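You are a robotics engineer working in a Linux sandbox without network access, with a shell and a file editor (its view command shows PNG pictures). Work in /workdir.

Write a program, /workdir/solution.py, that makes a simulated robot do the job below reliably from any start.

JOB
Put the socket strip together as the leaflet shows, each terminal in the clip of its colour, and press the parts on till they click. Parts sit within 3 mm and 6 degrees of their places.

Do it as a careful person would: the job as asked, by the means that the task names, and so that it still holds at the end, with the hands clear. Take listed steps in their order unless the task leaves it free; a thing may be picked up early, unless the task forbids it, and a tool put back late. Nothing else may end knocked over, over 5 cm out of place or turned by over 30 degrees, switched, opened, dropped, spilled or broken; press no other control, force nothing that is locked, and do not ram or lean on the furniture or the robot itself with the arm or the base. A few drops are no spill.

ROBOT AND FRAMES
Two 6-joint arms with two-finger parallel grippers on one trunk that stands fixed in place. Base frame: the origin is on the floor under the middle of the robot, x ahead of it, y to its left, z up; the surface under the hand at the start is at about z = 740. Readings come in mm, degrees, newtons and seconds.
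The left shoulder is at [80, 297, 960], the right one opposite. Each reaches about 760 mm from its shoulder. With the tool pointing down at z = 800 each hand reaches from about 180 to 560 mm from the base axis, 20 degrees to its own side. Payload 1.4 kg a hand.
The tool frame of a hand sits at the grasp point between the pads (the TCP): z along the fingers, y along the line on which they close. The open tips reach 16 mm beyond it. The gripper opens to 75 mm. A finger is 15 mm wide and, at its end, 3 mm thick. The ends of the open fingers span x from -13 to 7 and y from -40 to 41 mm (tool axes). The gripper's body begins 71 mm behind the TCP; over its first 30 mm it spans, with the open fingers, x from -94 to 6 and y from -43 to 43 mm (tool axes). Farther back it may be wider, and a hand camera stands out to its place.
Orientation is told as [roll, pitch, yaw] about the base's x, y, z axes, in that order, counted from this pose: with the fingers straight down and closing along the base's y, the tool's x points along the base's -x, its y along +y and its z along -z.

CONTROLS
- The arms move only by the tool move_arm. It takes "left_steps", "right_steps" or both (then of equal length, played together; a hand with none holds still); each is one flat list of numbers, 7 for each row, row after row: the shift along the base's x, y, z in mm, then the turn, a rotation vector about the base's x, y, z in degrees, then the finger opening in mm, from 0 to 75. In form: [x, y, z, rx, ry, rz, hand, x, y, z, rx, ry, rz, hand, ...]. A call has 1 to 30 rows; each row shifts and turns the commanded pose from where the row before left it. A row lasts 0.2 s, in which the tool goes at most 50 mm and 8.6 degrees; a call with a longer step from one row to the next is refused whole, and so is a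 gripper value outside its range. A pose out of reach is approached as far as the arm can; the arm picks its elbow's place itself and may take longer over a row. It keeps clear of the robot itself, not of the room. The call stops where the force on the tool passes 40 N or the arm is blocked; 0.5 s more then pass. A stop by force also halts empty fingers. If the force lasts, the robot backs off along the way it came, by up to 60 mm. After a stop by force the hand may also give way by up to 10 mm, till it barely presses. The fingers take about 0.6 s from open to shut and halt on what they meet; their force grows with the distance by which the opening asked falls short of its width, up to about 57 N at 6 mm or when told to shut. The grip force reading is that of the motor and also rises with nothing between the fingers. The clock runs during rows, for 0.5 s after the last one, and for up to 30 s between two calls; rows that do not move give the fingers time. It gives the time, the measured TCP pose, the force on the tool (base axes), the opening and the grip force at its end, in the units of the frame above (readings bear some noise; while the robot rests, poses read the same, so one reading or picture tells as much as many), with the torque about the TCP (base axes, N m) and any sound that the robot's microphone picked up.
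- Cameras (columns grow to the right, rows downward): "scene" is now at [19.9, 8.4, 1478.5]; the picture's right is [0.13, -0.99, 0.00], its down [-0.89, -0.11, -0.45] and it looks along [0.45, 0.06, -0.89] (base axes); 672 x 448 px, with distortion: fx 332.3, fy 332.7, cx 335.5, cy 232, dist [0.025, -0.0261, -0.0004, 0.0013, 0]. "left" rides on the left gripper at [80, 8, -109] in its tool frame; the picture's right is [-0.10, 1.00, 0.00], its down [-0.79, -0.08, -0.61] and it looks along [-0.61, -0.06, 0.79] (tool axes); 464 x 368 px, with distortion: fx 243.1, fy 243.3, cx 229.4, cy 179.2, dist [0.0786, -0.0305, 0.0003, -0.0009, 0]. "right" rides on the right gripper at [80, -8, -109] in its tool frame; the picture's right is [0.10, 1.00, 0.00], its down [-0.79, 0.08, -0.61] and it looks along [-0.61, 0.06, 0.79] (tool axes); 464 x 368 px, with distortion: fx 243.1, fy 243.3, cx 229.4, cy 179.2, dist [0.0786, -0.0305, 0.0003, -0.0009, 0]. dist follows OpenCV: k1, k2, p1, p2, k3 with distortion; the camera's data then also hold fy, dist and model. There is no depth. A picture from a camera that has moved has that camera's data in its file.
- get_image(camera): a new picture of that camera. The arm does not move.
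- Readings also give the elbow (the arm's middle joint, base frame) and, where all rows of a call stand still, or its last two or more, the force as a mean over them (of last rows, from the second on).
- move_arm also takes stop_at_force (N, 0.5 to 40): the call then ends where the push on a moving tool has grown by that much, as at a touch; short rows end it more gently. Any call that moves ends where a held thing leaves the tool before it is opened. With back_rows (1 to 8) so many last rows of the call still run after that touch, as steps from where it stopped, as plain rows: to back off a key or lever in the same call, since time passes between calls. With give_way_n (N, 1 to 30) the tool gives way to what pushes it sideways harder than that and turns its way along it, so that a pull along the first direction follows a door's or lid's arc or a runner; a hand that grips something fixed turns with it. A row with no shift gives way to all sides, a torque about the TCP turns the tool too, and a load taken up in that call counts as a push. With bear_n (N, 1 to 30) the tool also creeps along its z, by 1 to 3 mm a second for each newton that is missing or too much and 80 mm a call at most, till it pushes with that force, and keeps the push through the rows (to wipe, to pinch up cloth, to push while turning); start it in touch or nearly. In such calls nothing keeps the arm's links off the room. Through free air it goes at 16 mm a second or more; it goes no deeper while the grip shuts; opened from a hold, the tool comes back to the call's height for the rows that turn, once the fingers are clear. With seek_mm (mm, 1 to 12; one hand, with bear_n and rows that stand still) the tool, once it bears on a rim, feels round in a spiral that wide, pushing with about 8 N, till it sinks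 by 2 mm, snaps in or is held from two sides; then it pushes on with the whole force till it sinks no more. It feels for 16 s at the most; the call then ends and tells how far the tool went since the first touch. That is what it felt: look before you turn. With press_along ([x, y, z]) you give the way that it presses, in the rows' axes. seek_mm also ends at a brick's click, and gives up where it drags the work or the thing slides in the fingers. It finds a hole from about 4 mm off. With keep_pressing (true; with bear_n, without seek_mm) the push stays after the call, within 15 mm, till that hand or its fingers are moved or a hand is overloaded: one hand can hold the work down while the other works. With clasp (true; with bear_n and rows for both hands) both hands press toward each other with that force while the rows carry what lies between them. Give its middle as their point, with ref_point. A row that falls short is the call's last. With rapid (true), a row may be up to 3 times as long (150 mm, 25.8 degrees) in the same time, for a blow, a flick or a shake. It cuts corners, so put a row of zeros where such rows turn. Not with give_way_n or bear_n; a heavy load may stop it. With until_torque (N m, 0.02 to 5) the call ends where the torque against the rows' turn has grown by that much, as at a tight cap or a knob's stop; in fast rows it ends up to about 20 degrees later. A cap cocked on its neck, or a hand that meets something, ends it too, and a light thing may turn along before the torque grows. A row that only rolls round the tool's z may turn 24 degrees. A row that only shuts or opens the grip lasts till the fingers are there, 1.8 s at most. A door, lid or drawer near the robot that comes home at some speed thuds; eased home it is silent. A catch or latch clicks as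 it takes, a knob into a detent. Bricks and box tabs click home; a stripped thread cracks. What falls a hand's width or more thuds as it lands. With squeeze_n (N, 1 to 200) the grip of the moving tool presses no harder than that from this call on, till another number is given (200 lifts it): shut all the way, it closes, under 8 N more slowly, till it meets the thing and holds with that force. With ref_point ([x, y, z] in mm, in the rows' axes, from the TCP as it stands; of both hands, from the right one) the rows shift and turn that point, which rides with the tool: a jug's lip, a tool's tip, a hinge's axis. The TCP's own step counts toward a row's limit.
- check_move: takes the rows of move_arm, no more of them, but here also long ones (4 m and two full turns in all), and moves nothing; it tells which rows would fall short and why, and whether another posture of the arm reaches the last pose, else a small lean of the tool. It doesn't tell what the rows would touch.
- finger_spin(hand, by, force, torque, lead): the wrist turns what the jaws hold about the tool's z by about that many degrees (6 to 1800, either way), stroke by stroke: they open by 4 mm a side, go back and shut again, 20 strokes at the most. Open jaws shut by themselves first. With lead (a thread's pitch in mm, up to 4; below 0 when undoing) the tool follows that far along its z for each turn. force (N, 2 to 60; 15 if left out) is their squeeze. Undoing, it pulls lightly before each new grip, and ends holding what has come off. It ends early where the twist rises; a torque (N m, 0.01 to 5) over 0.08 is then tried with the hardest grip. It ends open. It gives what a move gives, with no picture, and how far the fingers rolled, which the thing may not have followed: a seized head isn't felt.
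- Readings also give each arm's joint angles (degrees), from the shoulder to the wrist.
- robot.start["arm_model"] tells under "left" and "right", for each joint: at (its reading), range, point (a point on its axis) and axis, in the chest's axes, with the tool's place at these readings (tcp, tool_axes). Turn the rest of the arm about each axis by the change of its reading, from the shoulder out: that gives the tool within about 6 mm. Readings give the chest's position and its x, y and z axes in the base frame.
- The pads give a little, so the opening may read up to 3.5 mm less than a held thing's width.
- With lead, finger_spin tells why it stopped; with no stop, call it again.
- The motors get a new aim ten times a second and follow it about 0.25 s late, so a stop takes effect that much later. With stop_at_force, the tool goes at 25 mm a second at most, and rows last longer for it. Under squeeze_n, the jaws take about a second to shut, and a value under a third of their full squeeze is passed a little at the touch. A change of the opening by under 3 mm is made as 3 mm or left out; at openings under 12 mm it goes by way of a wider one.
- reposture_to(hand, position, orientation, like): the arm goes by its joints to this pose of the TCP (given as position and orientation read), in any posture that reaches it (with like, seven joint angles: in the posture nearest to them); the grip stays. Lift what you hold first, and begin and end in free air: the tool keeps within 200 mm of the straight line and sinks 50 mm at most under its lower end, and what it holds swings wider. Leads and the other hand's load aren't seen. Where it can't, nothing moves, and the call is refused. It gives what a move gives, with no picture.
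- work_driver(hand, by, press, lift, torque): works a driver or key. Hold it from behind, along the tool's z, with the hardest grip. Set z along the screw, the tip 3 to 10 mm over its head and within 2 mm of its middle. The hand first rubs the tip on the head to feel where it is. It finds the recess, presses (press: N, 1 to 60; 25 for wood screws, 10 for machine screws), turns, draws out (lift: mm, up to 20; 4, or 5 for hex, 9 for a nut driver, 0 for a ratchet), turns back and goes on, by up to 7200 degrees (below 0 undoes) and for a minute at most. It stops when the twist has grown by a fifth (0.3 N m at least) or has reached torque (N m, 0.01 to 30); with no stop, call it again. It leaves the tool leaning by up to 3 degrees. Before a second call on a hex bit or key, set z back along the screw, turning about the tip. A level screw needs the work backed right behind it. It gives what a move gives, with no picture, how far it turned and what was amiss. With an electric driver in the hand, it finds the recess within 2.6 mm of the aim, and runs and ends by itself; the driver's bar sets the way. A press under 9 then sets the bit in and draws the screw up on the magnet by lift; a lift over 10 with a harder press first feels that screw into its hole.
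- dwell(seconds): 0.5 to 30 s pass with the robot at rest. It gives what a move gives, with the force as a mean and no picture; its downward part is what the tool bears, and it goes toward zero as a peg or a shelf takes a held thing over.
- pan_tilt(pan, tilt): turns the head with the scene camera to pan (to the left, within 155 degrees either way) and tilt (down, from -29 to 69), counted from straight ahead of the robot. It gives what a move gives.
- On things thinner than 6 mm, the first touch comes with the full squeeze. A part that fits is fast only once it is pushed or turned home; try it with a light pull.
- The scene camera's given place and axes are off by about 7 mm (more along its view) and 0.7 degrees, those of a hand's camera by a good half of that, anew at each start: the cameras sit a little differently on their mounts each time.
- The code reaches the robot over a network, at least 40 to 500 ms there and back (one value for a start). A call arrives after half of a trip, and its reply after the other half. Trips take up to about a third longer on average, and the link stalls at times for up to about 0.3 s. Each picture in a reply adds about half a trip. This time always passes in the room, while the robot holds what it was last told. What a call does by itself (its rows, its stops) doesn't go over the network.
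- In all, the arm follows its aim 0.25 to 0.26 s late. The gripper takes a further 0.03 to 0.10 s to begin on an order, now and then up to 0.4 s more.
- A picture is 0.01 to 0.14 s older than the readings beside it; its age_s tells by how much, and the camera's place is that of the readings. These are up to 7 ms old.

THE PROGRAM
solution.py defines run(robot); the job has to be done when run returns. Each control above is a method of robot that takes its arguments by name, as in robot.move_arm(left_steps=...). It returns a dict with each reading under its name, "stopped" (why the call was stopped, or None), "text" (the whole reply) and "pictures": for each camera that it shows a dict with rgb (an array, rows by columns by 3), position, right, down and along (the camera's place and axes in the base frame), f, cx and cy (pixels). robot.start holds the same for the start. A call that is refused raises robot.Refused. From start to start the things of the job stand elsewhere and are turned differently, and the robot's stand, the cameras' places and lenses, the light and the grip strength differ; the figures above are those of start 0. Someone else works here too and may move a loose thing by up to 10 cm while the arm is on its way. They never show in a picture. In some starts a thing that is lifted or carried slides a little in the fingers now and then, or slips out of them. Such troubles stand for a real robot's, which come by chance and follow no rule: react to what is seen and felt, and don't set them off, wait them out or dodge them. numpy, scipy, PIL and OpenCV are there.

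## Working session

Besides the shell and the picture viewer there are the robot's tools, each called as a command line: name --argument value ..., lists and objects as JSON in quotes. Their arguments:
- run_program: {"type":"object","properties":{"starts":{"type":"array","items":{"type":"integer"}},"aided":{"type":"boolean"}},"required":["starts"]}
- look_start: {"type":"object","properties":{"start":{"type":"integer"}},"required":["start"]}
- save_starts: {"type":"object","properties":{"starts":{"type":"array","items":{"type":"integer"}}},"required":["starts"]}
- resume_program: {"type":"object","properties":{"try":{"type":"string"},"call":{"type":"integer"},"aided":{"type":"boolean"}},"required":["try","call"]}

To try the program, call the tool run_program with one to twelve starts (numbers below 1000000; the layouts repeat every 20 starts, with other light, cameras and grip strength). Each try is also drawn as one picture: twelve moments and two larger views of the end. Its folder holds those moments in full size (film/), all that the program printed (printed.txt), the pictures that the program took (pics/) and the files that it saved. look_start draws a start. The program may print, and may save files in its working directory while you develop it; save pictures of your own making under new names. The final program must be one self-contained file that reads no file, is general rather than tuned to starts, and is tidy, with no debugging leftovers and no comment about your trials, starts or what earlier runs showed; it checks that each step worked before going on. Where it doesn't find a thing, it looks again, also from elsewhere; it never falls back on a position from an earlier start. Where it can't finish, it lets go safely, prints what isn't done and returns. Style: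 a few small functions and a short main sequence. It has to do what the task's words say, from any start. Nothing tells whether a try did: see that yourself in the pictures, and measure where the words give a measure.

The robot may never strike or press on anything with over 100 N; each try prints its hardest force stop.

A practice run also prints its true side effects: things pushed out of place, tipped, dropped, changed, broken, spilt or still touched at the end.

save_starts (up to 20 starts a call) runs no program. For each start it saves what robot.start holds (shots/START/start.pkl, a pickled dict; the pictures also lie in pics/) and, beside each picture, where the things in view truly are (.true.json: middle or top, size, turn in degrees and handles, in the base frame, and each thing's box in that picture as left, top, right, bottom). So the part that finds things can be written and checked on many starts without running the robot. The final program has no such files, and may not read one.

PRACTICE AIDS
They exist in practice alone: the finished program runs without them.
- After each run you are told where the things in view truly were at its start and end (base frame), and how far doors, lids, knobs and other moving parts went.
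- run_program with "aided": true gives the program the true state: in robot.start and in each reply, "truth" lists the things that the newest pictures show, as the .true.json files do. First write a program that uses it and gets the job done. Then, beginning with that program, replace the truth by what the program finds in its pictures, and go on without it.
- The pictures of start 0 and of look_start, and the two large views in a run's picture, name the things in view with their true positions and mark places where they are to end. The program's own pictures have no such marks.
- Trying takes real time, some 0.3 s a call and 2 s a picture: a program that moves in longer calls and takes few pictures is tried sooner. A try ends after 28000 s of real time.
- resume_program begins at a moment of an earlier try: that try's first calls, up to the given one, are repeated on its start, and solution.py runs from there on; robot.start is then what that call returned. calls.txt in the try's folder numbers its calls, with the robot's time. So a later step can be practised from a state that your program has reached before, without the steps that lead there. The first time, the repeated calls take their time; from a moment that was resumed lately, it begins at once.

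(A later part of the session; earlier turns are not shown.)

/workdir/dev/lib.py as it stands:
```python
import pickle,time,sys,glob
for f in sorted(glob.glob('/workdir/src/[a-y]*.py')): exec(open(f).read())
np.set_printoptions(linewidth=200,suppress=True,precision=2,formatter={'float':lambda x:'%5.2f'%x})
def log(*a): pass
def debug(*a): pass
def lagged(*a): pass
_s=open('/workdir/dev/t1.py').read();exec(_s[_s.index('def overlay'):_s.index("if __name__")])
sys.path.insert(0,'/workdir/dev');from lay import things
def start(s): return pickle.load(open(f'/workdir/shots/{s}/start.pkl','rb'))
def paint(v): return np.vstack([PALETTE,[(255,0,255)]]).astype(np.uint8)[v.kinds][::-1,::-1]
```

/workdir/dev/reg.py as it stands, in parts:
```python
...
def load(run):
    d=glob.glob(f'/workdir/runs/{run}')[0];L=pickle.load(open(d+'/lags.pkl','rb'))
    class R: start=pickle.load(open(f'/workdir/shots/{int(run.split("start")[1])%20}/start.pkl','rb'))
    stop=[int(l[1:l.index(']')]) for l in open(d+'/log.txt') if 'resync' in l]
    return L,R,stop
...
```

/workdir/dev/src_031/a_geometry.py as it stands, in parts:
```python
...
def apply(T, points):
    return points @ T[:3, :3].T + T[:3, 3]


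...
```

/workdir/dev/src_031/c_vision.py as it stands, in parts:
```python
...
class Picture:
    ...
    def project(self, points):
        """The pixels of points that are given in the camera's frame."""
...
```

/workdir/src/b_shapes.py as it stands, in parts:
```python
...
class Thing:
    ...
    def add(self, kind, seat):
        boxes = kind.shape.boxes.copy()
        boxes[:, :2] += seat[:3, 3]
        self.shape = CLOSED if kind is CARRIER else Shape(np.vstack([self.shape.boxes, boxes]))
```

run_program --starts '[51,32,24,35,39,40,41,43,46,47,58,71]' --aided true

```text
start 51: the program ran to its end; ended at 1056 s after 267 calls; force stops 0; side effects: none; picture: runs/035_start51/film.png
truly, at the start (base frame, mm): socket housing middle [528.0, 155.0, 759.0], turned -99.0 degrees; cable grommet middle [498.0, 475.0, 756.0], turned -76.0 degrees; cable grommet middle [519.0, 387.0, 756.0], turned -76.0 degrees; brown terminal middle [458.0, 346.0, 752.0], turned -76.0 degrees; green terminal middle [424.0, 482.0, 752.0], turned -76.0 degrees; blue terminal middle [441.0, 414.0, 752.0], turned -76.0 degrees; carrier frame middle [611.0, 456.0, 751.0], turned -76.0 degrees; socket module middle [540.0, -28.0, 759.0], turned -89.0 degrees; socket module middle [543.0, -187.0, 759.0], turned -89.0 degrees; switch module middle [542.0, -107.0, 757.0], turned -89.0 degrees; switch rocker middle [461.0, -69.0, 750.0], turned -89.0 degrees; switch rocker middle [463.0, -149.0, 750.0], turned -89.0 degrees; cover frame middle [616.0, -97.0, 750.0], turned -88.0 degrees; green terminal tray middle [538.0, 438.0, 746.0], turned -76.0 degrees; spray rose middle [690.0, -455.0, 754.0], turned -90.0 degrees
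truly, at the end (base frame, mm): socket housing middle [601.0, 147.0, 759.0], turned -99.0 degrees; cable grommet middle [498.0, 475.0, 756.0], turned -76.0 degrees; cable grommet middle [519.0, 387.0, 756.0], turned -76.0 degrees; brown terminal middle [468.0, -84.0, 752.0], turned -86.0 degrees; green terminal middle [424.0, 482.0, 752.0], turned -76.0 degrees; blue terminal middle [441.0, 414.0, 752.0], turned -76.0 degrees; carrier frame middle [611.0, 456.0, 751.0], turned -76.0 degrees; socket module middle [540.0, -27.0, 759.0], turned -89.0 degrees; socket module middle [543.0, -187.0, 759.0], turned -89.0 degrees; switch module middle [542.0, -107.0, 757.0], turned -89.0 degrees; switch rocker middle [455.0, -48.0, 750.0], turned -52.0 degrees; switch rocker middle [463.0, -149.0, 750.0], turned -89.0 degrees; cover frame middle [616.0, -97.0, 750.0], turned -88.0 degrees; green terminal tray middle [538.0, 438.0, 746.0], turned -76.0 degrees
housing: the housing is not where it was
brown terminal: no arm can bring it to its place
brown terminal: the brown terminal is not where it was
brown terminal: the brown terminal is not where it was
brown terminal: the brown terminal is not where it was
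brown terminal: no arm can bring it to its place
brown terminal: no arm can bring it to its place
brown terminal: no arm can bring it to its place
brown terminal: the brown terminal is not where it was
brown terminal: the brown terminal is not where it was
brown terminal: the brown terminal is not where it was
not done: brown terminal, green terminal, blue terminal, grommet, grommet, carrier, socket, socket, switch, rocker, rocker, cover

start 32: the program ran to its end; ended at 1010 s after 469 calls; force stops 0; side effects: none; picture: runs/035_start32/film.png
truly, at the start (base frame, mm): socket housing middle [471.0, 168.0, 759.0], turned -122.0 degrees; cable grommet middle [457.0, 508.0, 756.0], turned -99.0 degrees; cable grommet middle [443.0, 419.0, 756.0], turned -99.0 degrees; brown terminal middle [370.0, 405.0, 752.0], turned -99.0 degrees; green terminal middle [391.0, 543.0, 752.0], turned -99.0 degrees; blue terminal middle [381.0, 474.0, 752.0], turned -99.0 degrees; carrier frame middle [554.0, 448.0, 751.0], turned -99.0 degrees; socket module middle [476.0, -28.0, 759.0], turned -100.0 degrees; socket module middle [447.0, -185.0, 759.0], turned -100.0 degrees; switch module middle [461.0, -107.0, 757.0], turned -100.0 degrees; switch rocker middle [390.0, -53.0, 750.0], turned -100.0 degrees; switch rocker middle [375.0, -131.0, 750.0], turned -100.0 degrees; cover frame middle [555.0, -124.0, 750.0], turned -100.0 degrees; green terminal tray middle [479.0, 459.0, 746.0], turned -99.0 degrees; green module tray middle [481.0, -110.0, 746.0], turned -100.0 degrees; spray rose middle [640.0, -455.0, 754.0], turned -90.0 degrees
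truly, at the end (base frame, mm): socket housing middle [501.0, 176.0, 759.0], turned -119.0 degrees; cable grommet middle [455.0, 93.0, 766.0], turned -119.0 degrees; carrier frame middle [501.0, 176.0, 779.0], turned -119.0 degrees; socket module middle [528.0, 223.0, 785.0], turned 61.0 degrees; socket module middle [475.0, 129.0, 785.0], turned -119.0 degrees; switch rocker middle [507.0, 186.0, 797.0], turned -120.0 degrees; switch rocker middle [495.0, 165.0, 797.0], turned 61.0 degrees; cover frame middle [501.0, 176.0, 792.0], turned -120.0 degrees; green terminal tray middle [479.0, 459.0, 746.0], turned -99.0 degrees; spray rose middle [640.0, -455.0, 754.0], turned -90.0 degrees; swirl ring middle [640.0, -530.0, 754.0], turned -90.0 degrees
socket: it slipped out of the fingers
the socket strip is together

start 24: the program ran to its end; ended at 907 s after 492 calls; force stops 0; side effects: none; picture: runs/035_start24/film.png
truly, at the start (base frame, mm): socket housing middle [460.0, 174.0, 759.0], turned -64.0 degrees; cable grommet middle [441.0, 511.0, 756.0], turned -85.0 degrees; cable grommet middle [449.0, 421.0, 756.0], turned -85.0 degrees; brown terminal middle [382.0, 390.0, 752.0], turned -85.0 degrees; green terminal middle [369.0, 529.0, 752.0], turned -85.0 degrees; blue terminal middle [375.0, 460.0, 752.0], turned -85.0 degrees; carrier frame middle [550.0, 476.0, 751.0], turned -85.0 degrees; socket module middle [456.0, -52.0, 759.0], turned -90.0 degrees; socket module middle [455.0, -212.0, 759.0], turned -90.0 degrees; switch module middle [455.0, -132.0, 757.0], turned -90.0 degrees; switch rocker middle [375.0, -92.0, 750.0], turned -90.0 degrees; switch rocker middle [375.0, -172.0, 750.0], turned -90.0 degrees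; cover frame middle [550.0, -133.0, 750.0], turned -90.0 degrees; green terminal tray middle [475.0, 469.0, 746.0], turned -85.0 degrees; green module tray middle [475.0, -132.0, 746.0], turned -90.0 degrees; spray rose middle [640.0, -455.0, 754.0], turned -90.0 degrees
truly, at the end (base frame, mm): socket housing middle [406.0, 94.0, 759.0], turned -94.0 degrees; cable grommet middle [400.0, 0.0, 766.0], turned -94.0 degrees; carrier frame middle [406.0, 94.0, 779.0], turned 86.0 degrees; socket module middle [409.0, 147.0, 785.0], turned -93.0 degrees; socket module middle [402.0, 40.0, 785.0], turned -94.0 degrees; switch module middle [406.0, 94.0, 784.0], turned -94.0 degrees; switch rocker middle [406.0, 106.0, 797.0], turned -93.0 degrees; switch rocker middle [405.0, 82.0, 797.0], turned -95.0 degrees; cover frame middle [406.0, 94.0, 792.0], turned -94.0 degrees; green terminal tray middle [475.0, 469.0, 746.0], turned -85.0 degrees; spray rose middle [640.0, -455.0, 754.0], turned -90.0 degrees
switch: the switch is not where it was
the socket strip is together

start 35: the program ran to its end; ended at 906 s after 478 calls; force stops 0; side effects: none; picture: runs/035_start35/film.png
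truly, at the start (base frame, mm): socket housing middle [472.0, 41.0, 759.0], turned -61.0 degrees; cable grommet middle [447.0, 388.0, 756.0], turned -88.0 degrees; cable grommet middle [450.0, 298.0, 756.0], turned -88.0 degrees; brown terminal middle [382.0, 270.0, 752.0], turned -88.0 degrees; green terminal middle [376.0, 410.0, 752.0], turned -88.0 degrees; blue terminal middle [379.0, 340.0, 752.0], turned -88.0 degrees; carrier frame middle [562.0, 340.0, 751.0], turned 79.0 degrees; socket module middle [457.0, -148.0, 759.0], turned -87.0 degrees; socket module middle [466.0, -308.0, 759.0], turned -87.0 degrees; switch module middle [462.0, -228.0, 757.0], turned -87.0 degrees; switch rocker middle [380.0, -192.0, 750.0], turned -87.0 degrees; switch rocker middle [384.0, -272.0, 750.0], turned -87.0 degrees; cover frame middle [556.0, -223.0, 750.0], turned -87.0 degrees; green terminal tray middle [479.0, 345.0, 746.0], turned -88.0 degrees; green module tray middle [482.0, -227.0, 746.0], turned -87.0 degrees; spray rose middle [640.0, -555.0, 754.0], turned -90.0 degrees
truly, at the end (base frame, mm): socket housing middle [386.0, 8.0, 759.0], turned -89.0 degrees; cable grommet middle [388.0, -85.0, 766.0], turned -89.0 degrees; brown terminal middle [386.0, 58.0, 753.0], turned -89.0 degrees; green terminal middle [386.0, 8.0, 753.0], turned -89.0 degrees; blue terminal middle [387.0, -42.0, 753.0], turned -90.0 degrees; carrier frame middle [386.0, 8.0, 779.0], turned -89.0 degrees; socket module middle [387.0, -46.0, 785.0], turned -90.0 degrees; socket module middle [386.0, 62.0, 785.0], turned -89.0 degrees; switch module middle [386.0, 8.0, 784.0], turned -89.0 degrees; switch rocker middle [386.0, 20.0, 797.0], turned -90.0 degrees; switch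 rocker middle [387.0, -4.0, 797.0], turned -91.0 degrees; cover frame middle [386.0, 8.0, 792.0], turned -90.0 degrees; green terminal tray middle [479.0, 344.0, 746.0], turned -88.0 degrees; green module tray middle [482.0, -227.0, 746.0], turned -87.0 degrees; spray rose middle [640.0, -555.0, 754.0], turned -90.0 degrees
grommet: the grommet is not where it was
the socket strip is together

start 39: the program ran to its end; ended at 530 s after 190 calls; force stops 0; side effects: none; picture: runs/035_start39/film.png
truly, at the start (base frame, mm): socket housing middle [436.0, 167.0, 759.0], turned -114.0 degrees; cable grommet middle [396.0, 521.0, 756.0], turned -93.0 degrees; cable grommet middle [391.0, 431.0, 756.0], turned -93.0 degrees; brown terminal middle [319.0, 410.0, 752.0], turned -93.0 degrees; green terminal middle [328.0, 550.0, 752.0], turned -93.0 degrees; blue terminal middle [323.0, 480.0, 752.0], turned -93.0 degrees; carrier frame middle [498.0, 470.0, 751.0], turned -93.0 degrees; socket module middle [415.0, -59.0, 759.0], turned -96.0 degrees; socket module middle [399.0, -218.0, 759.0], turned -96.0 degrees; switch module middle [407.0, -138.0, 757.0], turned -96.0 degrees; switch rocker middle [332.0, -90.0, 750.0], turned -96.0 degrees; switch rocker middle [323.0, -170.0, 750.0], turned -96.0 degrees; cover frame middle [501.0, -148.0, 750.0], turned -96.0 degrees; green module tray middle [427.0, -140.0, 746.0], turned -96.0 degrees; green terminal tray middle [423.0, 474.0, 746.0], turned -93.0 degrees; socket leaflet middle [728.0, 187.0, 873.0], turned -87.0 degrees
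truly, at the end (base frame, mm): socket housing middle [354.0, 105.0, 759.0], turned -90.0 degrees; cable grommet middle [354.0, 199.0, 766.0], turned -89.0 degrees; cable grommet middle [390.0, 483.0, 750.0], turned -160.0 degrees; brown terminal middle [354.0, 155.0, 753.0], turned 91.0 degrees; green terminal middle [354.0, 105.0, 753.0], turned 89.0 degrees; blue terminal middle [353.0, 55.0, 753.0], turned 89.0 degrees; carrier frame middle [498.0, 470.0, 751.0], turned -93.0 degrees; socket module middle [415.0, -59.0, 759.0], turned -96.0 degrees; socket module middle [399.0, -218.0, 759.0], turned -96.0 degrees; switch module middle [407.0, -138.0, 757.0], turned -96.0 degrees; switch rocker middle [332.0, -90.0, 750.0], turned -96.0 degrees; switch rocker middle [323.0, -170.0, 750.0], turned -96.0 degrees; cover frame middle [501.0, -148.0, 750.0], turned -96.0 degrees; green terminal tray middle [423.0, 474.0, 746.0], turned -93.0 degrees; spray rose middle [590.0, -455.0, 754.0], turned -90.0 degrees; swirl ring middle [590.0, -530.0, 754.0], turned -90.0 degrees
grommet: the grommet is not where it was
grommet: the grommet is not where it was
grommet: the grommet lies at another angle
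grommet: the grommet lies at another angle
grommet: the grommet lies at another angle
grommet: the grommet is not where it was
grommet: the grommet is not where it was
grommet: the grommet is not where it was
grommet: the grommet is not where it was
grommet: the grommet is not where it was
not done: grommet, carrier, socket, socket, switch, rocker, rocker, cover

start 40: the program ran to its end; ended at 789 s after 438 calls; force stops 0; side effects: none; picture: runs/035_start40/film.png
truly, at the start (base frame, mm): socket housing middle [400.0, 121.0, 759.0], turned -65.0 degrees; cable grommet middle [358.0, 449.0, 756.0], turned -80.0 degrees; cable grommet middle [374.0, 360.0, 756.0], turned -80.0 degrees; brown terminal middle [309.0, 323.0, 752.0], turned -80.0 degrees; green terminal middle [285.0, 461.0, 752.0], turned -80.0 degrees; blue terminal middle [297.0, 392.0, 752.0], turned -80.0 degrees; carrier frame middle [469.0, 422.0, 751.0], turned -80.0 degrees; socket module middle [376.0, -86.0, 759.0], turned -93.0 degrees; socket module middle [366.0, -246.0, 759.0], turned -93.0 degrees; switch module middle [371.0, -166.0, 757.0], turned -93.0 degrees; switch rocker middle [294.0, -121.0, 750.0], turned -93.0 degrees; switch rocker middle [289.0, -201.0, 750.0], turned -93.0 degrees; cover frame middle [466.0, -171.0, 750.0], turned -93.0 degrees; green module tray middle [391.0, -167.0, 746.0], turned -93.0 degrees; green terminal tray middle [395.0, 410.0, 746.0], turned -80.0 degrees; socket leaflet middle [680.0, 110.0, 873.0], turned -90.0 degrees
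truly, at the end (base frame, mm): socket housing middle [369.0, 71.0, 759.0], turned -93.0 degrees; cable grommet middle [374.0, 164.0, 766.0], turned -92.0 degrees; cable grommet middle [365.0, -23.0, 766.0], turned -93.0 degrees; blue terminal middle [367.0, 21.0, 753.0], turned -94.0 degrees; carrier frame middle [369.0, 71.0, 779.0], turned -93.0 degrees; socket module middle [372.0, 125.0, 785.0], turned -93.0 degrees; socket module middle [367.0, 17.0, 785.0], turned -93.0 degrees; switch module middle [369.0, 71.0, 784.0], turned -93.0 degrees; switch rocker middle [370.0, 83.0, 797.0], turned -93.0 degrees; switch rocker middle [369.0, 59.0, 797.0], turned -93.0 degrees; cover frame middle [369.0, 71.0, 792.0], turned -93.0 degrees; green terminal tray middle [395.0, 409.0, 746.0], turned -80.0 degrees; spray rose middle [540.0, -505.0, 754.0], turned -90.0 degrees; swirl ring middle [540.0, -580.0, 754.0], turned -90.0 degrees; new cartridge middle [535.0, -660.0, 764.0], turned -90.0 degrees; green module tray middle [391.0, -167.0, 746.0], turned -93.0 degrees
the socket strip is together

start 41: the program ran to its end; ended at 950 s after 490 calls; force stops 0; side effects: none; picture: runs/035_start41/film.png
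truly, at the start (base frame, mm): socket housing middle [428.0, 191.0, 759.0], turned -81.0 degrees; cable grommet middle [402.0, 503.0, 756.0], turned -81.0 degrees; cable grommet middle [416.0, 414.0, 756.0], turned -81.0 degrees; brown terminal middle [351.0, 378.0, 752.0], turned -81.0 degrees; green terminal middle [329.0, 516.0, 752.0], turned -81.0 degrees; blue terminal middle [340.0, 447.0, 752.0], turned -81.0 degrees; carrier frame middle [513.0, 475.0, 751.0], turned -81.0 degrees; socket module middle [414.0, -25.0, 759.0], turned -84.0 degrees; socket module middle [431.0, -184.0, 759.0], turned -84.0 degrees; switch module middle [423.0, -105.0, 757.0], turned -84.0 degrees; switch rocker middle [339.0, -74.0, 750.0], turned -84.0 degrees; switch rocker middle [348.0, -153.0, 750.0], turned -84.0 degrees; cover frame middle [517.0, -94.0, 750.0], turned -84.0 degrees; green terminal tray middle [439.0, 463.0, 746.0], turned -81.0 degrees; green module tray middle [443.0, -103.0, 746.0], turned -84.0 degrees; socket leaflet middle [725.0, 189.0, 873.0], turned -89.0 degrees
truly, at the end (base frame, mm): socket housing middle [450.0, 177.0, 759.0], turned -81.0 degrees; carrier frame middle [450.0, 177.0, 779.0], turned -81.0 degrees; socket module middle [441.0, 231.0, 785.0], turned -81.0 degrees; socket module middle [458.0, 124.0, 785.0], turned -81.0 degrees; switch rocker middle [448.0, 189.0, 797.0], turned -81.0 degrees; switch rocker middle [452.0, 165.0, 797.0], turned -81.0 degrees; cover frame middle [450.0, 177.0, 792.0], turned -81.0 degrees; green terminal tray middle [439.0, 463.0, 746.0], turned -81.0 degrees; spray rose middle [590.0, -455.0, 754.0], turned -90.0 degrees; swirl ring middle [590.0, -530.0, 754.0], turned -90.0 degrees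; new cartridge middle [585.0, -610.0, 764.0], turned -90.0 degrees
the socket strip is together

start 43: the program ran to its end; ended at 861 s after 489 calls; force stops 0; side effects: none; picture: runs/035_start43/film.png
truly, at the start (base frame, mm): socket housing middle [503.0, 50.0, 759.0], turned -59.0 degrees; cable grommet middle [478.0, 371.0, 756.0], turned -88.0 degrees; cable grommet middle [482.0, 281.0, 756.0], turned -88.0 degrees; brown terminal middle [413.0, 253.0, 752.0], turned -88.0 degrees; green terminal middle [407.0, 393.0, 752.0], turned -88.0 degrees; blue terminal middle [410.0, 323.0, 752.0], turned -88.0 degrees; carrier frame middle [585.0, 331.0, 751.0], turned -88.0 degrees; socket module middle [478.0, -164.0, 759.0], turned -99.0 degrees; socket module middle [453.0, -322.0, 759.0], turned -99.0 degrees; switch module middle [465.0, -243.0, 757.0], turned -99.0 degrees; switch rocker middle [393.0, -191.0, 750.0], turned -99.0 degrees; switch rocker middle [380.0, -270.0, 750.0], turned -99.0 degrees; cover frame middle [559.0, -258.0, 750.0], turned -99.0 degrees; green module tray middle [485.0, -247.0, 746.0], turned -99.0 degrees; green terminal tray middle [510.0, 327.0, 746.0], turned -88.0 degrees
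truly, at the end (base frame, mm): socket housing middle [419.0, -2.0, 759.0], turned -89.0 degrees; cable grommet middle [421.0, -96.0, 766.0], turned -89.0 degrees; brown terminal middle [418.0, 48.0, 753.0], turned -88.0 degrees; green terminal middle [419.0, -2.0, 753.0], turned -89.0 degrees; blue terminal middle [420.0, -52.0, 753.0], turned -90.0 degrees; carrier frame middle [419.0, -2.0, 779.0], turned -89.0 degrees; socket module middle [420.0, -56.0, 785.0], turned -89.0 degrees; socket module middle [418.0, 52.0, 785.0], turned -89.0 degrees; switch module middle [419.0, -2.0, 784.0], turned -89.0 degrees; switch rocker middle [419.0, -14.0, 797.0], turned -91.0 degrees; switch rocker middle [419.0, 10.0, 797.0], turned -89.0 degrees; cover frame middle [419.0, -2.0, 792.0], turned -89.0 degrees; green terminal tray middle [510.0, 327.0, 746.0], turned -88.0 degrees; green module tray middle [485.0, -247.0, 746.0], turned -99.0 degrees; spray rose middle [640.0, -555.0, 754.0], turned -90.0 degrees
the socket strip is together

start 46: the program ran to its end; ended at 979 s after 505 calls; force stops 0; side effects: none; picture: runs/035_start46/film.png
truly, at the start (base frame, mm): socket housing middle [475.0, -51.0, 759.0], turned -76.0 degrees; cable grommet middle [476.0, 291.0, 756.0], turned -94.0 degrees; cable grommet middle [470.0, 202.0, 756.0], turned -94.0 degrees; brown terminal middle [398.0, 182.0, 752.0], turned -94.0 degrees; green terminal middle [408.0, 321.0, 752.0], turned -94.0 degrees; blue terminal middle [403.0, 251.0, 752.0], turned -94.0 degrees; carrier frame middle [578.0, 239.0, 751.0], turned -94.0 degrees; socket module middle [462.0, -247.0, 759.0], turned -84.0 degrees; socket module middle [480.0, -406.0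, 759.0], turned -84.0 degrees; switch module middle [471.0, -327.0, 757.0], turned -84.0 degrees; switch rocker middle [387.0, -296.0, 750.0], turned -84.0 degrees; switch rocker middle [396.0, -376.0, 750.0], turned -84.0 degrees; cover frame middle [565.0, -316.0, 750.0], turned -84.0 degrees; green terminal tray middle [503.0, 244.0, 746.0], turned -94.0 degrees; green module tray middle [491.0, -325.0, 746.0], turned -84.0 degrees
truly, at the end (base frame, mm): socket housing middle [417.0, -12.0, 759.0], turned -86.0 degrees; cable grommet middle [423.0, -106.0, 766.0], turned -86.0 degrees; cable grommet middle [410.0, 82.0, 766.0], turned -86.0 degrees; brown terminal middle [413.0, 38.0, 753.0], turned -85.0 degrees; green terminal middle [417.0, -12.0, 753.0], turned 93.0 degrees; blue terminal middle [420.0, -62.0, 753.0], turned -87.0 degrees; carrier frame middle [417.0, -12.0, 779.0], turned -86.0 degrees; socket module middle [413.0, 42.0, 785.0], turned -86.0 degrees; socket module middle [420.0, -66.0, 785.0], turned -86.0 degrees; switch module middle [417.0, -12.0, 784.0], turned -86.0 degrees; switch rocker middle [416.0, 0.0, 797.0], turned -87.0 degrees; switch rocker middle [418.0, -24.0, 797.0], turned 94.0 degrees; cover frame middle [417.0, -12.0, 792.0], turned -86.0 degrees; green module tray middle [491.0, -325.0, 746.0], turned -84.0 degrees; green terminal tray middle [503.0, 244.0, 746.0], turned -94.0 degrees
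grommet: the grommet is not where it was
the socket strip is together

start 47: the program ran to its end; ended at 842 s after 446 calls; force stops 0; side effects: none; picture: runs/035_start47/film.png
truly, at the start (base frame, mm): socket housing middle [437.0, 85.0, 759.0], turned -95.0 degrees; cable grommet middle [371.0, 409.0, 756.0], turned -85.0 degrees; cable grommet middle [379.0, 320.0, 756.0], turned -85.0 degrees; brown terminal middle [311.0, 289.0, 752.0], turned -85.0 degrees; green terminal middle [299.0, 428.0, 752.0], turned -85.0 degrees; blue terminal middle [305.0, 359.0, 752.0], turned -85.0 degrees; carrier frame middle [513.0, 360.0, 751.0], turned -83.0 degrees; socket module middle [369.0, -134.0, 759.0], turned -83.0 degrees; socket module middle [390.0, -293.0, 759.0], turned -83.0 degrees; switch module middle [380.0, -213.0, 757.0], turned -83.0 degrees; switch rocker middle [295.0, -184.0, 750.0], turned -83.0 degrees; switch rocker middle [305.0, -263.0, 750.0], turned -83.0 degrees; cover frame middle [474.0, -201.0, 750.0], turned -83.0 degrees; green module tray middle [399.0, -211.0, 746.0], turned -83.0 degrees; green terminal tray middle [405.0, 367.0, 746.0], turned -85.0 degrees; socket leaflet middle [680.0, 60.0, 873.0], turned -90.0 degrees
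truly, at the end (base frame, mm): socket housing middle [347.0, 19.0, 759.0], turned -88.0 degrees; cable grommet middle [350.0, -74.0, 766.0], turned -88.0 degrees; brown terminal middle [346.0, 69.0, 753.0], turned -87.0 degrees; green terminal middle [347.0, 19.0, 753.0], turned -89.0 degrees; blue terminal middle [348.0, -31.0, 753.0], turned -89.0 degrees; carrier frame middle [347.0, 19.0, 779.0], turned -88.0 degrees; socket module middle [349.0, -35.0, 785.0], turned -89.0 degrees; socket module middle [346.0, 73.0, 785.0], turned -88.0 degrees; switch module middle [347.0, 19.0, 784.0], turned -88.0 degrees; switch rocker middle [347.0, 31.0, 797.0], turned -89.0 degrees; switch rocker middle [347.0, 7.0, 797.0], turned -89.0 degrees; cover frame middle [347.0, 19.0, 792.0], turned -88.0 degrees; green terminal tray middle [405.0, 367.0, 746.0], turned -85.0 degrees; green module tray middle [399.0, -211.0, 746.0], turned -83.0 degrees; spray rose middle [540.0, -555.0, 754.0], turned -90.0 degrees; swirl ring middle [540.0, -630.0, 754.0], turned -90.0 degrees
the socket strip is together

start 58: the program ran to its end; ended at 988 s after 477 calls; force stops 0; side effects: none; picture: runs/035_start58/film.png
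truly, at the start (base frame, mm): socket housing middle [493.0, 108.0, 759.0], turned -98.0 degrees; cable grommet middle [469.0, 471.0, 756.0], turned -89.0 degrees; cable grommet middle [471.0, 381.0, 756.0], turned -89.0 degrees; brown terminal middle [402.0, 354.0, 752.0], turned -89.0 degrees; green terminal middle [398.0, 494.0, 752.0], turned -89.0 degrees; blue terminal middle [400.0, 424.0, 752.0], turned -89.0 degrees; carrier frame middle [575.0, 429.0, 751.0], turned -89.0 degrees; socket module middle [456.0, -73.0, 759.0], turned -89.0 degrees; socket module middle [457.0, -233.0, 759.0], turned -89.0 degrees; switch module middle [456.0, -153.0, 757.0], turned -89.0 degrees; switch rocker middle [376.0, -114.0, 750.0], turned -89.0 degrees; switch rocker middle [377.0, -194.0, 750.0], turned -89.0 degrees; cover frame middle [551.0, -152.0, 750.0], turned -89.0 degrees; green terminal tray middle [500.0, 427.0, 746.0], turned -89.0 degrees; green module tray middle [476.0, -153.0, 746.0], turned -89.0 degrees; spray rose middle [640.0, -505.0, 754.0], turned -90.0 degrees
truly, at the end (base frame, mm): socket housing middle [390.0, 96.0, 759.0], turned -89.0 degrees; cable grommet middle [392.0, 2.0, 766.0], turned -89.0 degrees; brown terminal middle [389.0, 146.0, 753.0], turned -89.0 degrees; green terminal middle [390.0, 96.0, 753.0], turned 90.0 degrees; blue terminal middle [391.0, 46.0, 753.0], turned 89.0 degrees; carrier frame middle [390.0, 96.0, 779.0], turned 91.0 degrees; socket module middle [391.0, 42.0, 785.0], turned -90.0 degrees; socket module middle [389.0, 150.0, 785.0], turned -89.0 degrees; switch module middle [390.0, 96.0, 784.0], turned -89.0 degrees; switch rocker middle [390.0, 108.0, 797.0], turned -90.0 degrees; switch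 rocker middle [390.0, 84.0, 797.0], turned -90.0 degrees; cover frame middle [390.0, 96.0, 792.0], turned -89.0 degrees; green terminal tray middle [500.0, 427.0, 746.0], turned -89.0 degrees
the socket strip is together

start 71: the program ran to its end; ended at 1164 s after 585 calls; force stops 0; side effects: none; picture: runs/035_start71/film.png
truly, at the start (base frame, mm): socket housing middle [528.0, 155.0, 759.0], turned -99.0 degrees; cable grommet middle [498.0, 475.0, 756.0], turned -76.0 degrees; cable grommet middle [519.0, 387.0, 756.0], turned -76.0 degrees; brown terminal middle [458.0, 346.0, 752.0], turned -76.0 degrees; green terminal middle [424.0, 482.0, 752.0], turned -76.0 degrees; blue terminal middle [441.0, 414.0, 752.0], turned -76.0 degrees; carrier frame middle [611.0, 456.0, 751.0], turned -76.0 degrees; socket module middle [540.0, -28.0, 759.0], turned -89.0 degrees; socket module middle [543.0, -187.0, 759.0], turned -89.0 degrees; switch module middle [542.0, -107.0, 757.0], turned -89.0 degrees; switch rocker middle [461.0, -69.0, 750.0], turned -89.0 degrees; switch rocker middle [463.0, -149.0, 750.0], turned -89.0 degrees; cover frame middle [616.0, -97.0, 750.0], turned -88.0 degrees; green terminal tray middle [538.0, 438.0, 746.0], turned -76.0 degrees; spray rose middle [690.0, -455.0, 754.0], turned -90.0 degrees
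truly, at the end (base frame, mm): socket housing middle [464.0, 116.0, 759.0], turned -90.0 degrees; cable grommet middle [464.0, 23.0, 766.0], turned -90.0 degrees; carrier frame middle [464.0, 116.0, 779.0], turned -90.0 degrees; socket module middle [465.0, 170.0, 785.0], turned -90.0 degrees; socket module middle [464.0, 62.0, 785.0], turned -90.0 degrees; switch rocker middle [464.0, 128.0, 797.0], turned -90.0 degrees; switch rocker middle [464.0, 104.0, 797.0], turned -90.0 degrees; cover frame middle [464.0, 116.0, 792.0], turned -91.0 degrees; green terminal tray middle [538.0, 438.0, 746.0], turned -76.0 degrees
the socket strip is together
```

```bash
cd /workdir && cat > dev/gt.py <<'EOF'
# gt.py run name from to : hand and true poses of things
import pickle,sys
c=pickle.load(open(f'/workdir/runs/{sys.argv[1]}/calls.pkl','rb'));last=None;side=sys.argv[5] if len(sys.argv)>5 else 'left'
for n,name,kw,o in c:
    if int(sys.argv[3])<=n<=int(sys.argv[4]):
        t=[(x['centre'],x['yaw'],x['tilt']) for x in o.get('truth',[]) if sys.argv[2] in x['name']]
        if name!='get_image': print(n,o['time'],o.get(side+'_position'),o.get(side+'_orientation'),o.get(side+'_gripper_width'),len(kw.get(side+'_steps',[]))//7,o.get('heard') or '',o['stopped'] or '',t if t!=last else '')
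        else: print(n,'pic',t if t!=last else '')
        last=t
EOF
grep -v "STAGE" runs/035_start39/log.txt | grep "===\|MISHAP" | head -14; python dev/gt.py 035_start39 grommet 134 160
```

```text
[4] === move housing left 3.00 [432.15 167.96] [337.5 110. ] [   0.  -15. -114.]
[25] === fit brown terminal left 6.00 [  0. -15.  90.] [  0. -15. -90.]
[55] === fit green terminal left 6.00 [ -0. -15. 105.] [ -0.   -15.   -90.51]
[84] === fit blue terminal left 6.00 [  0. -15.  75.] [ -0.   -15.   -90.75]
[113] === fit grommet left 3.00 [ -0. -15. -15.] [  0.   -15.     0.21]
[142] === fit grommet left 3.00 [ -0. -15.  -0.] [ -0.   -15.    -0.93]
[146] MISHAP grommet the grommet is not where it was
[150] === fit grommet left 3.00 [ -0. -15. -15.] [ -0. -15.  -0.]
[152] MISHAP grommet the grommet is not where it was
[156] === fit grommet left 3.00 [ -0. -15. -15.] [ -0. -15.  -0.]
[158] MISHAP grommet the grommet lies at another angle
[158] === fit grommet left 3.00 [  0.   -15.    87.19] [  0. -15.  -0.]
[160] MISHAP grommet the grommet lies at another angle
[160] === fit grommet left 3.00 [ -0.   -15.    -3.47] [ -0. -15.  -0.]
134 299.5 [350.5, 197.8, 782.6] [0.4, -15.1, 0.7] 11.0 8   [([353.0, 199.0, 766.0], -89.0, 0), ([391.0, 431.0, 756.0], -93.0, 0)]
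135 301.1 [349.7, 198.6, 781.8] [0.5, -15.0, 0.7] 11.0 5   
136 302.1 [349.7, 198.6, 781.8] [0.5, -15.0, 0.7] 11.0 2   
137 303.7 [351.6, 199.2, 782.8] [0.4, -15.2, 0.9] 11.0 5   
138 pic 
139 306.5 [351.7, 199.2, 782.9] [0.4, -15.2, 0.9] 17.1 5   [([354.0, 199.0, 766.0], -89.0, 0), ([391.0, 431.0, 756.0], -93.0, 0)]
140 308.6 [353.9, 197.8, 808.5] [0.3, -15.5, 0.8] 17.1 7   
141 310.2 [354.1, 197.5, 846.2] [0.2, -15.5, 0.8] 17.1 5   
142 pic 
143 316.1 [381.8, 431.1, 842.6] [0.0, -14.5, 1.2] 36.1 10   
144 pic 
145 320.4 [387.2, 433.0, 793.8] [-0.3, -14.8, -3.3] 27.0 7   [([354.0, 199.0, 766.0], -89.0, 0), ([390.0, 483.0, 750.0], -160.0, 90)]
146 pic 
147 323.2 [388.4, 433.1, 843.8] [-0.3, -14.9, -3.4] 27.0 7   
148 325.7 [246.6, 465.7, 953.1] [0.2, 0.3, 0.8] 27.0 9   
149 326.8 [246.6, 465.8, 953.2] [0.3, 0.3, 0.7] 27.0 0   
150 pic 
151 350.3 [376.0, 474.4, 841.8] [-0.7, -14.2, -14.5] 36.1 8   
152 pic 
153 354.0 [375.9, 473.5, 843.9] [-0.9, -14.1, -14.5] 36.1 4   
154 356.3 [244.3, 471.6, 952.1] [0.2, 0.3, 0.9] 36.1 8   
155 357.4 [244.3, 471.7, 952.2] [0.2, 0.3, 0.9] 36.1 0   
156 pic 
157 381.9 [377.3, 470.5, 842.2] [-0.3, -14.8, -14.4] 36.1 8   
158 pic 
159 389.7 [380.8, 481.0, 846.3] [0.9, -15.4, 87.9] 36.1 17   
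160 pic 
```

```bash
cd /workdir && python - <<'EOF'
exec(open('dev/lib.py').read())
F=pickle.load(open('runs/035_start39/fits.pkl','rb'))
ims=[];seen=set()
for n,name,d,mask,boxes,poses,g in F:
    if name=='grommet' and n not in seen and n>=144:
        seen.add(n);p=Picture(d)
        P=np.array([391,431,756.] if n==144 else [390,483,750.])
        u,v=p.project(apply(inv(p.pose),P)).astype(int)
        if n>146: u,v=p.project(poses[0][:3,3]).astype(int)
        im=np.pad(d['rgb'],((60,60),(60,60),(0,0)))[v+15:v+105,u+15:u+105]
        im=cv2.resize(im,None,fx=3.6,fy=3.6,interpolation=cv2.INTER_CUBIC)
        ims.append((255*(im/255)**0.45).astype(np.uint8)[::-1,::-1]);print(n,end=' ')
ims=ims[:8]
cv2.imwrite('pics/m0.png',np.vstack([np.hstack(ims[:4]),np.hstack(ims[4:8])])[...,::-1])
EOF
grep "survey grommet" runs/035_start39/log.txt | tail -4
```

```text
144 146 152 158 160 162 164 170 176 182 188 [168] survey grommet 0.85 [374.23 473.91 744.  ] -105.00
[174] survey grommet 0.85 [374.23 473.91 744.  ] -105.00
[180] survey grommet 0.87 [379.02 474.31 744.  ] -105.00
[186] survey grommet 0.85 [371.77 475.93 744.  ] -105.00
```

View /workdir/pics/m0.png

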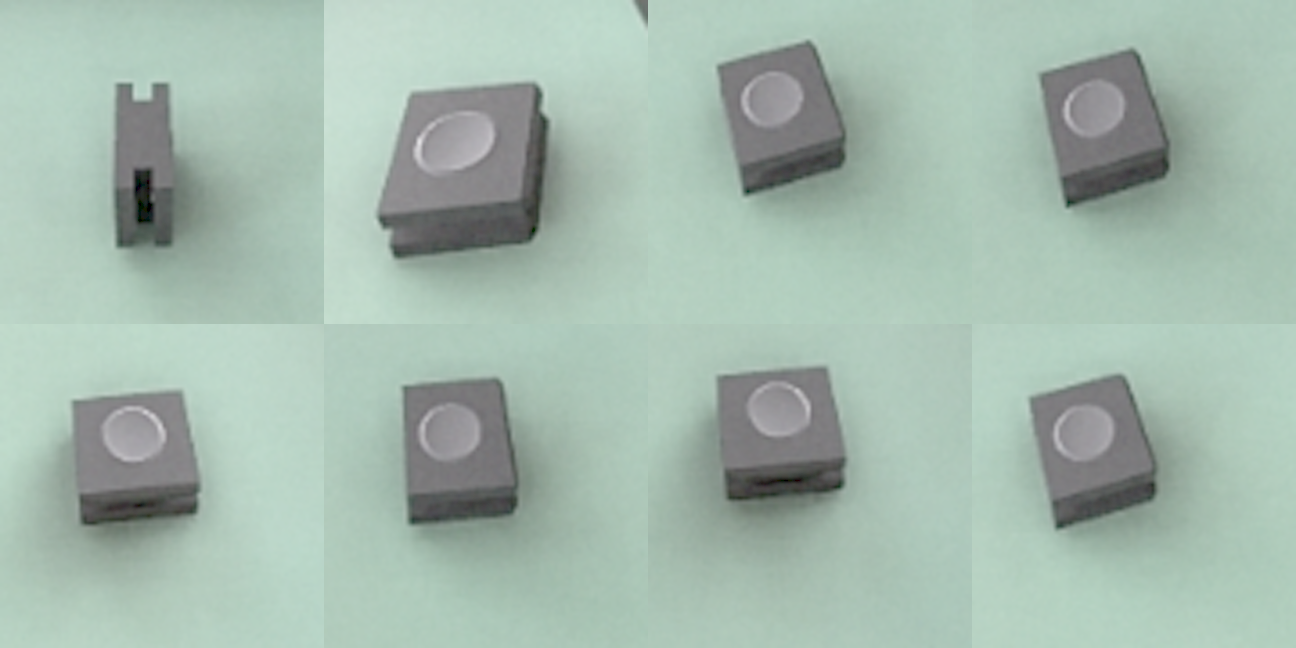

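```bash
cd /workdir; wc -l src/*; cat src/a_geometry.py src/b_shapes.py
```

```text
   89 src/a_geometry.py
  104 src/b_shapes.py
  207 src/c_vision.py
   99 src/d_find.py
  173 src/e_arm.py
  106 src/f_look.py
  168 src/g_work.py
  183 src/h_main.py
 1129 total
"""Assembles the socket strip.

Every part is a model of boxes that is fitted to the edges in the pictures. The
fits also correct the arms' readings, so each grasp and each insertion is aimed by sight.
Lengths are in mm, angles in degrees, poses are 4 x 4 matrices.
"""
import itertools
from contextlib import suppress

import cv2
import numpy as np
from numpy.linalg import inv, norm
from scipy.signal import fftconvolve
from scipy.spatial.transform import Rotation


class Mishap(Exception):
    """A step did not work; the robot looks again and starts that step anew."""


class Turned(Mishap):
    """A part lies at another angle than the plan took for granted."""


# ---------------------------------------------------------------- poses

DOWN = np.diag([-1.0, 1.0, -1.0, 1.0])


def pose(vector):
    """The pose of a shift followed by a rotation vector."""
    T = np.eye(4)
    T[:3, :3] = cv2.Rodrigues(np.radians(np.array(vector[3:], float)))[0]
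    T[:3, 3] = vector[:3]
    return T


def flat(x=0, y=0, z=0, yaw=0):
    return pose([x, y, z, 0, 0, yaw])


def raised(T, height):
    return flat(z=height) @ T


def at_height(T, height):
    return raised(T, height - T[2, 3])


def hand_pose(place, lean):
    """The tool at a place, its fingers leaning forward along the place's x."""
    return place @ pose([0, 0, 0, 0, -lean, 0]) @ DOWN


def turn_of(T):
    return Rotation.from_matrix(T[:3, :3]).as_rotvec(degrees=True)


def yaw_of(T):
    return np.degrees(np.arctan2(-T[0, 1], T[1, 1]))


def wrap(angle, period=360):
    return (angle + period / 2) % period - period / 2


def step(start, end):
    """The shift and the turn, in the base's axes, that lead from one pose to another."""
    return np.r_[end[:3, 3] - start[:3, 3], turn_of(end @ inv(start))]


def apply(T, points):
    return points @ T[:3, :3].T + T[:3, 3]


def unit(vectors):
    return vectors / (norm(vectors, axis=-1, keepdims=True) + 1e-9)


def pose_from_angles(position, angles):
    T = flat(*position)
    T[:3, :3] = Rotation.from_euler('xyz', angles, degrees=True).as_matrix()
    return T @ DOWN


def angles_of(T):
    return Rotation.from_matrix((T @ DOWN)[:3, :3]).as_euler('xyz', degrees=True)


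# ---------------------------------------------------------------- the parts' shapes
# A shape's x runs along the strip, and its origin is the middle of its underside.

WHITE, BLACK, GREY, SHADED = (240, 237, 230), (35, 35, 38), (110, 112, 128), (110, 106, 100)
RED, ORANGE = (190, 45, 40), (240, 140, 50)
BROWN, GREEN, BLUE = (130, 75, 45), (75, 135, 50), (60, 95, 175)
TABLE, TRAY, EITHER = (110, 108, 105), (78, 110, 92), (100, 109, 101)
CLIPS = {BROWN: -50, GREEN: 0, BLUE: 50}
TABLE_TOP, TRAY_FLOOR = 740, 744


class Shape:
    """Coloured boxes, with points along their edges."""

    def __init__(self, boxes):
        self.boxes = np.array(boxes, np.float32).reshape(-1, 3, 3)
        points, along = [], []
        for (low, high, _), axis, u, v in itertools.product(self.boxes, range(3), (0, 1), (0, 1)):
            count = max(1, int(round((high - low)[axis] ** 0.8 / 1.3)))
            for t in (np.arange(count) + 0.5) / count:
                points.append(low + np.roll([t, u, v], axis) * (high - low))
                along.append(np.eye(3)[axis])
        self.points, self.along = np.array(points), np.array(along)
        self.size = self.boxes[:, 1].max(0) - self.boxes[:, 0].min(0)


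def box(x, y, length, width, bottom, top, colour):
    return [[(x - length / 2, y - width / 2, bottom), (x + length / 2, y + width / 2, top), colour]]


def pair(x, y, *rest):
    return box(x, y, *rest) + box(-x, -y, *rest)


def housing_boxes():
    boxes = box(0, 0, 184, 53, 0, 3, SHADED) + pair(0, 28, 190, 3, 0, 38, WHITE) + pair(93.5, 0, 3, 18, 0, 16, WHITE)
    boxes += pair(93.5, 17.75, 3, 17.5, 0, 38, WHITE) + pair(93.5, -17.75, 3, 17.5, 0, 38, WHITE)
    for colour, x in CLIPS.items():
        dim = 0.7 * np.array(colour)
        boxes += box(x, 0, 18.8, 28.8, 0, 3.3, dim)
        for side in (-1, 1):
            boxes += box(x, side * 15.35, 22.6, 1.9, 3, 8.5, dim) + box(x + side * 10.35, 0, 1.9, 28.8, 3, 8.5, dim)
    return boxes


def ladder(window, bottom, top, colour):
    """A frame with three square windows."""
    rail, end = 29.5 - window / 2, 41 - window / 2
    return (pair(0, 29.5 - rail / 2, 190, rail, bottom, top, colour)
            + pair(27, 0, 54 - window, window, bottom, top, colour)
            + pair(95 - end / 2, 0, end, window, bottom, top, colour))


class Kind:
    """A kind of thing: its shape, how it is held and where it goes."""

    def __init__(self, name, boxes, hold, seats=(), height=0, lead_in=0, tilt=(4, 4), push=20, turn=0, bar=0):
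        self.name, self.shape = name, Shape(boxes)
        self.hold, self.turn, self.bar = hold, turn, bar    # the pads' height, their turn, a frame's crossbar
        self.seats = [flat(x, 0, height) for x in seats]
        self.lead_in = lead_in        # how far above its seat it lands when it misses
        self.tilt = np.array(tilt)    # its slant along and across the strip as it lands; below 0 if it goes over a peg
        self.push = push              # the most newtons that it is pressed with while it is held


HOUSING = Kind('housing', housing_boxes(), 28)
TERMINALS = [Kind(name + ' terminal', box(0, 0, 18, 28, 0, 16.3, colour), 14.5, [CLIPS[colour]], 4, 4.5, (7, 4.5))
             for name, colour in (('brown', BROWN), ('green', GREEN), ('blue', BLUE))]
GROMMET = Kind('grommet', box(0, 0, 4, 17.2, 3, 24, BLACK) + pair(4, 0, 4, 26, 1.8, 24, BLACK),
               18, [-93.5, 93.5], 14, 22, (-12, 10), push=10, turn=90)
CARRIER = Kind('carrier', ladder(44, 6, 14, GREY) + pair(0, 24.6, 168, 3, 0, 6, GREY),
               16, [0], 32, 6, (1, 4), push=25, bar=10)
SOCKET = Kind('socket', box(0, 0, 43.2, 43.2, 0, 16, BLACK) + box(0, 0, 48, 48, 16, 30, WHITE), 25, [-54, 54], 30, 16)
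SWITCH = Kind('switch', box(0, 0, 43.2, 43.2, 0, 16, BLACK) + box(0, 0, 48, 48, 16, 21, BLACK)
              + pair(12, 0, 8, 20, 21, 27, ORANGE), 23, [0], 30, 16, push=10)
ROCKER = Kind('rocker', box(0, 0, 22.2, 46.5, 0.35, 11.55, RED), 11, [-12, 12], 51, 6, (-9, -5))
COVER = Kind('cover', ladder(49, 0, 12, WHITE), 11, [0], 46, 14.5, (-3, -4), push=25, bar=5)
LEAFLET = TERMINALS + [GROMMET, CARRIER, SOCKET, SWITCH, ROCKER, COVER]

PIN_HOLES = np.array([[(x, y, 17.7) for x in (-10.5, -9.5, -8.5, 8.5, 9.5, 10.5)] for y in (-1, 0, 1)])

# The housing as it looks once the carrier shades its inside.
CLOSED = Shape(box(0, 0, 190, 59, 0, 38, WHITE) + pair(93.5, 0, 12, 26, 14, 38, BLACK)
               + ladder(44, 38, 46, GREY) + box(0, 0, 153, 45, 38, 45.5, BLACK))


class Thing:
    def __init__(self, kind, place=None):
        self.kind, self.shape, self.pose = kind, kind.shape, place
        self.askew = False    # a frame that was dropped may lie on a rim or on the housing

    def ground(self):
        return EITHER if self.askew else TRAY if self.pose[2, 3] > TABLE_TOP + 2 else TABLE

    def guesses(self, *spread):
        """Poses round the supposed one."""
        return [self.pose @ pose(x) for x in np.random.default_rng().normal(size=(24, 6)) * spread]

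    def add(self, kind, seat):
        boxes = kind.shape.boxes.copy()
        boxes[:, :2] += seat[:3, 3]
        self.shape = CLOSED if kind is CARRIER else Shape(np.vstack([self.shape.boxes, boxes]))
```

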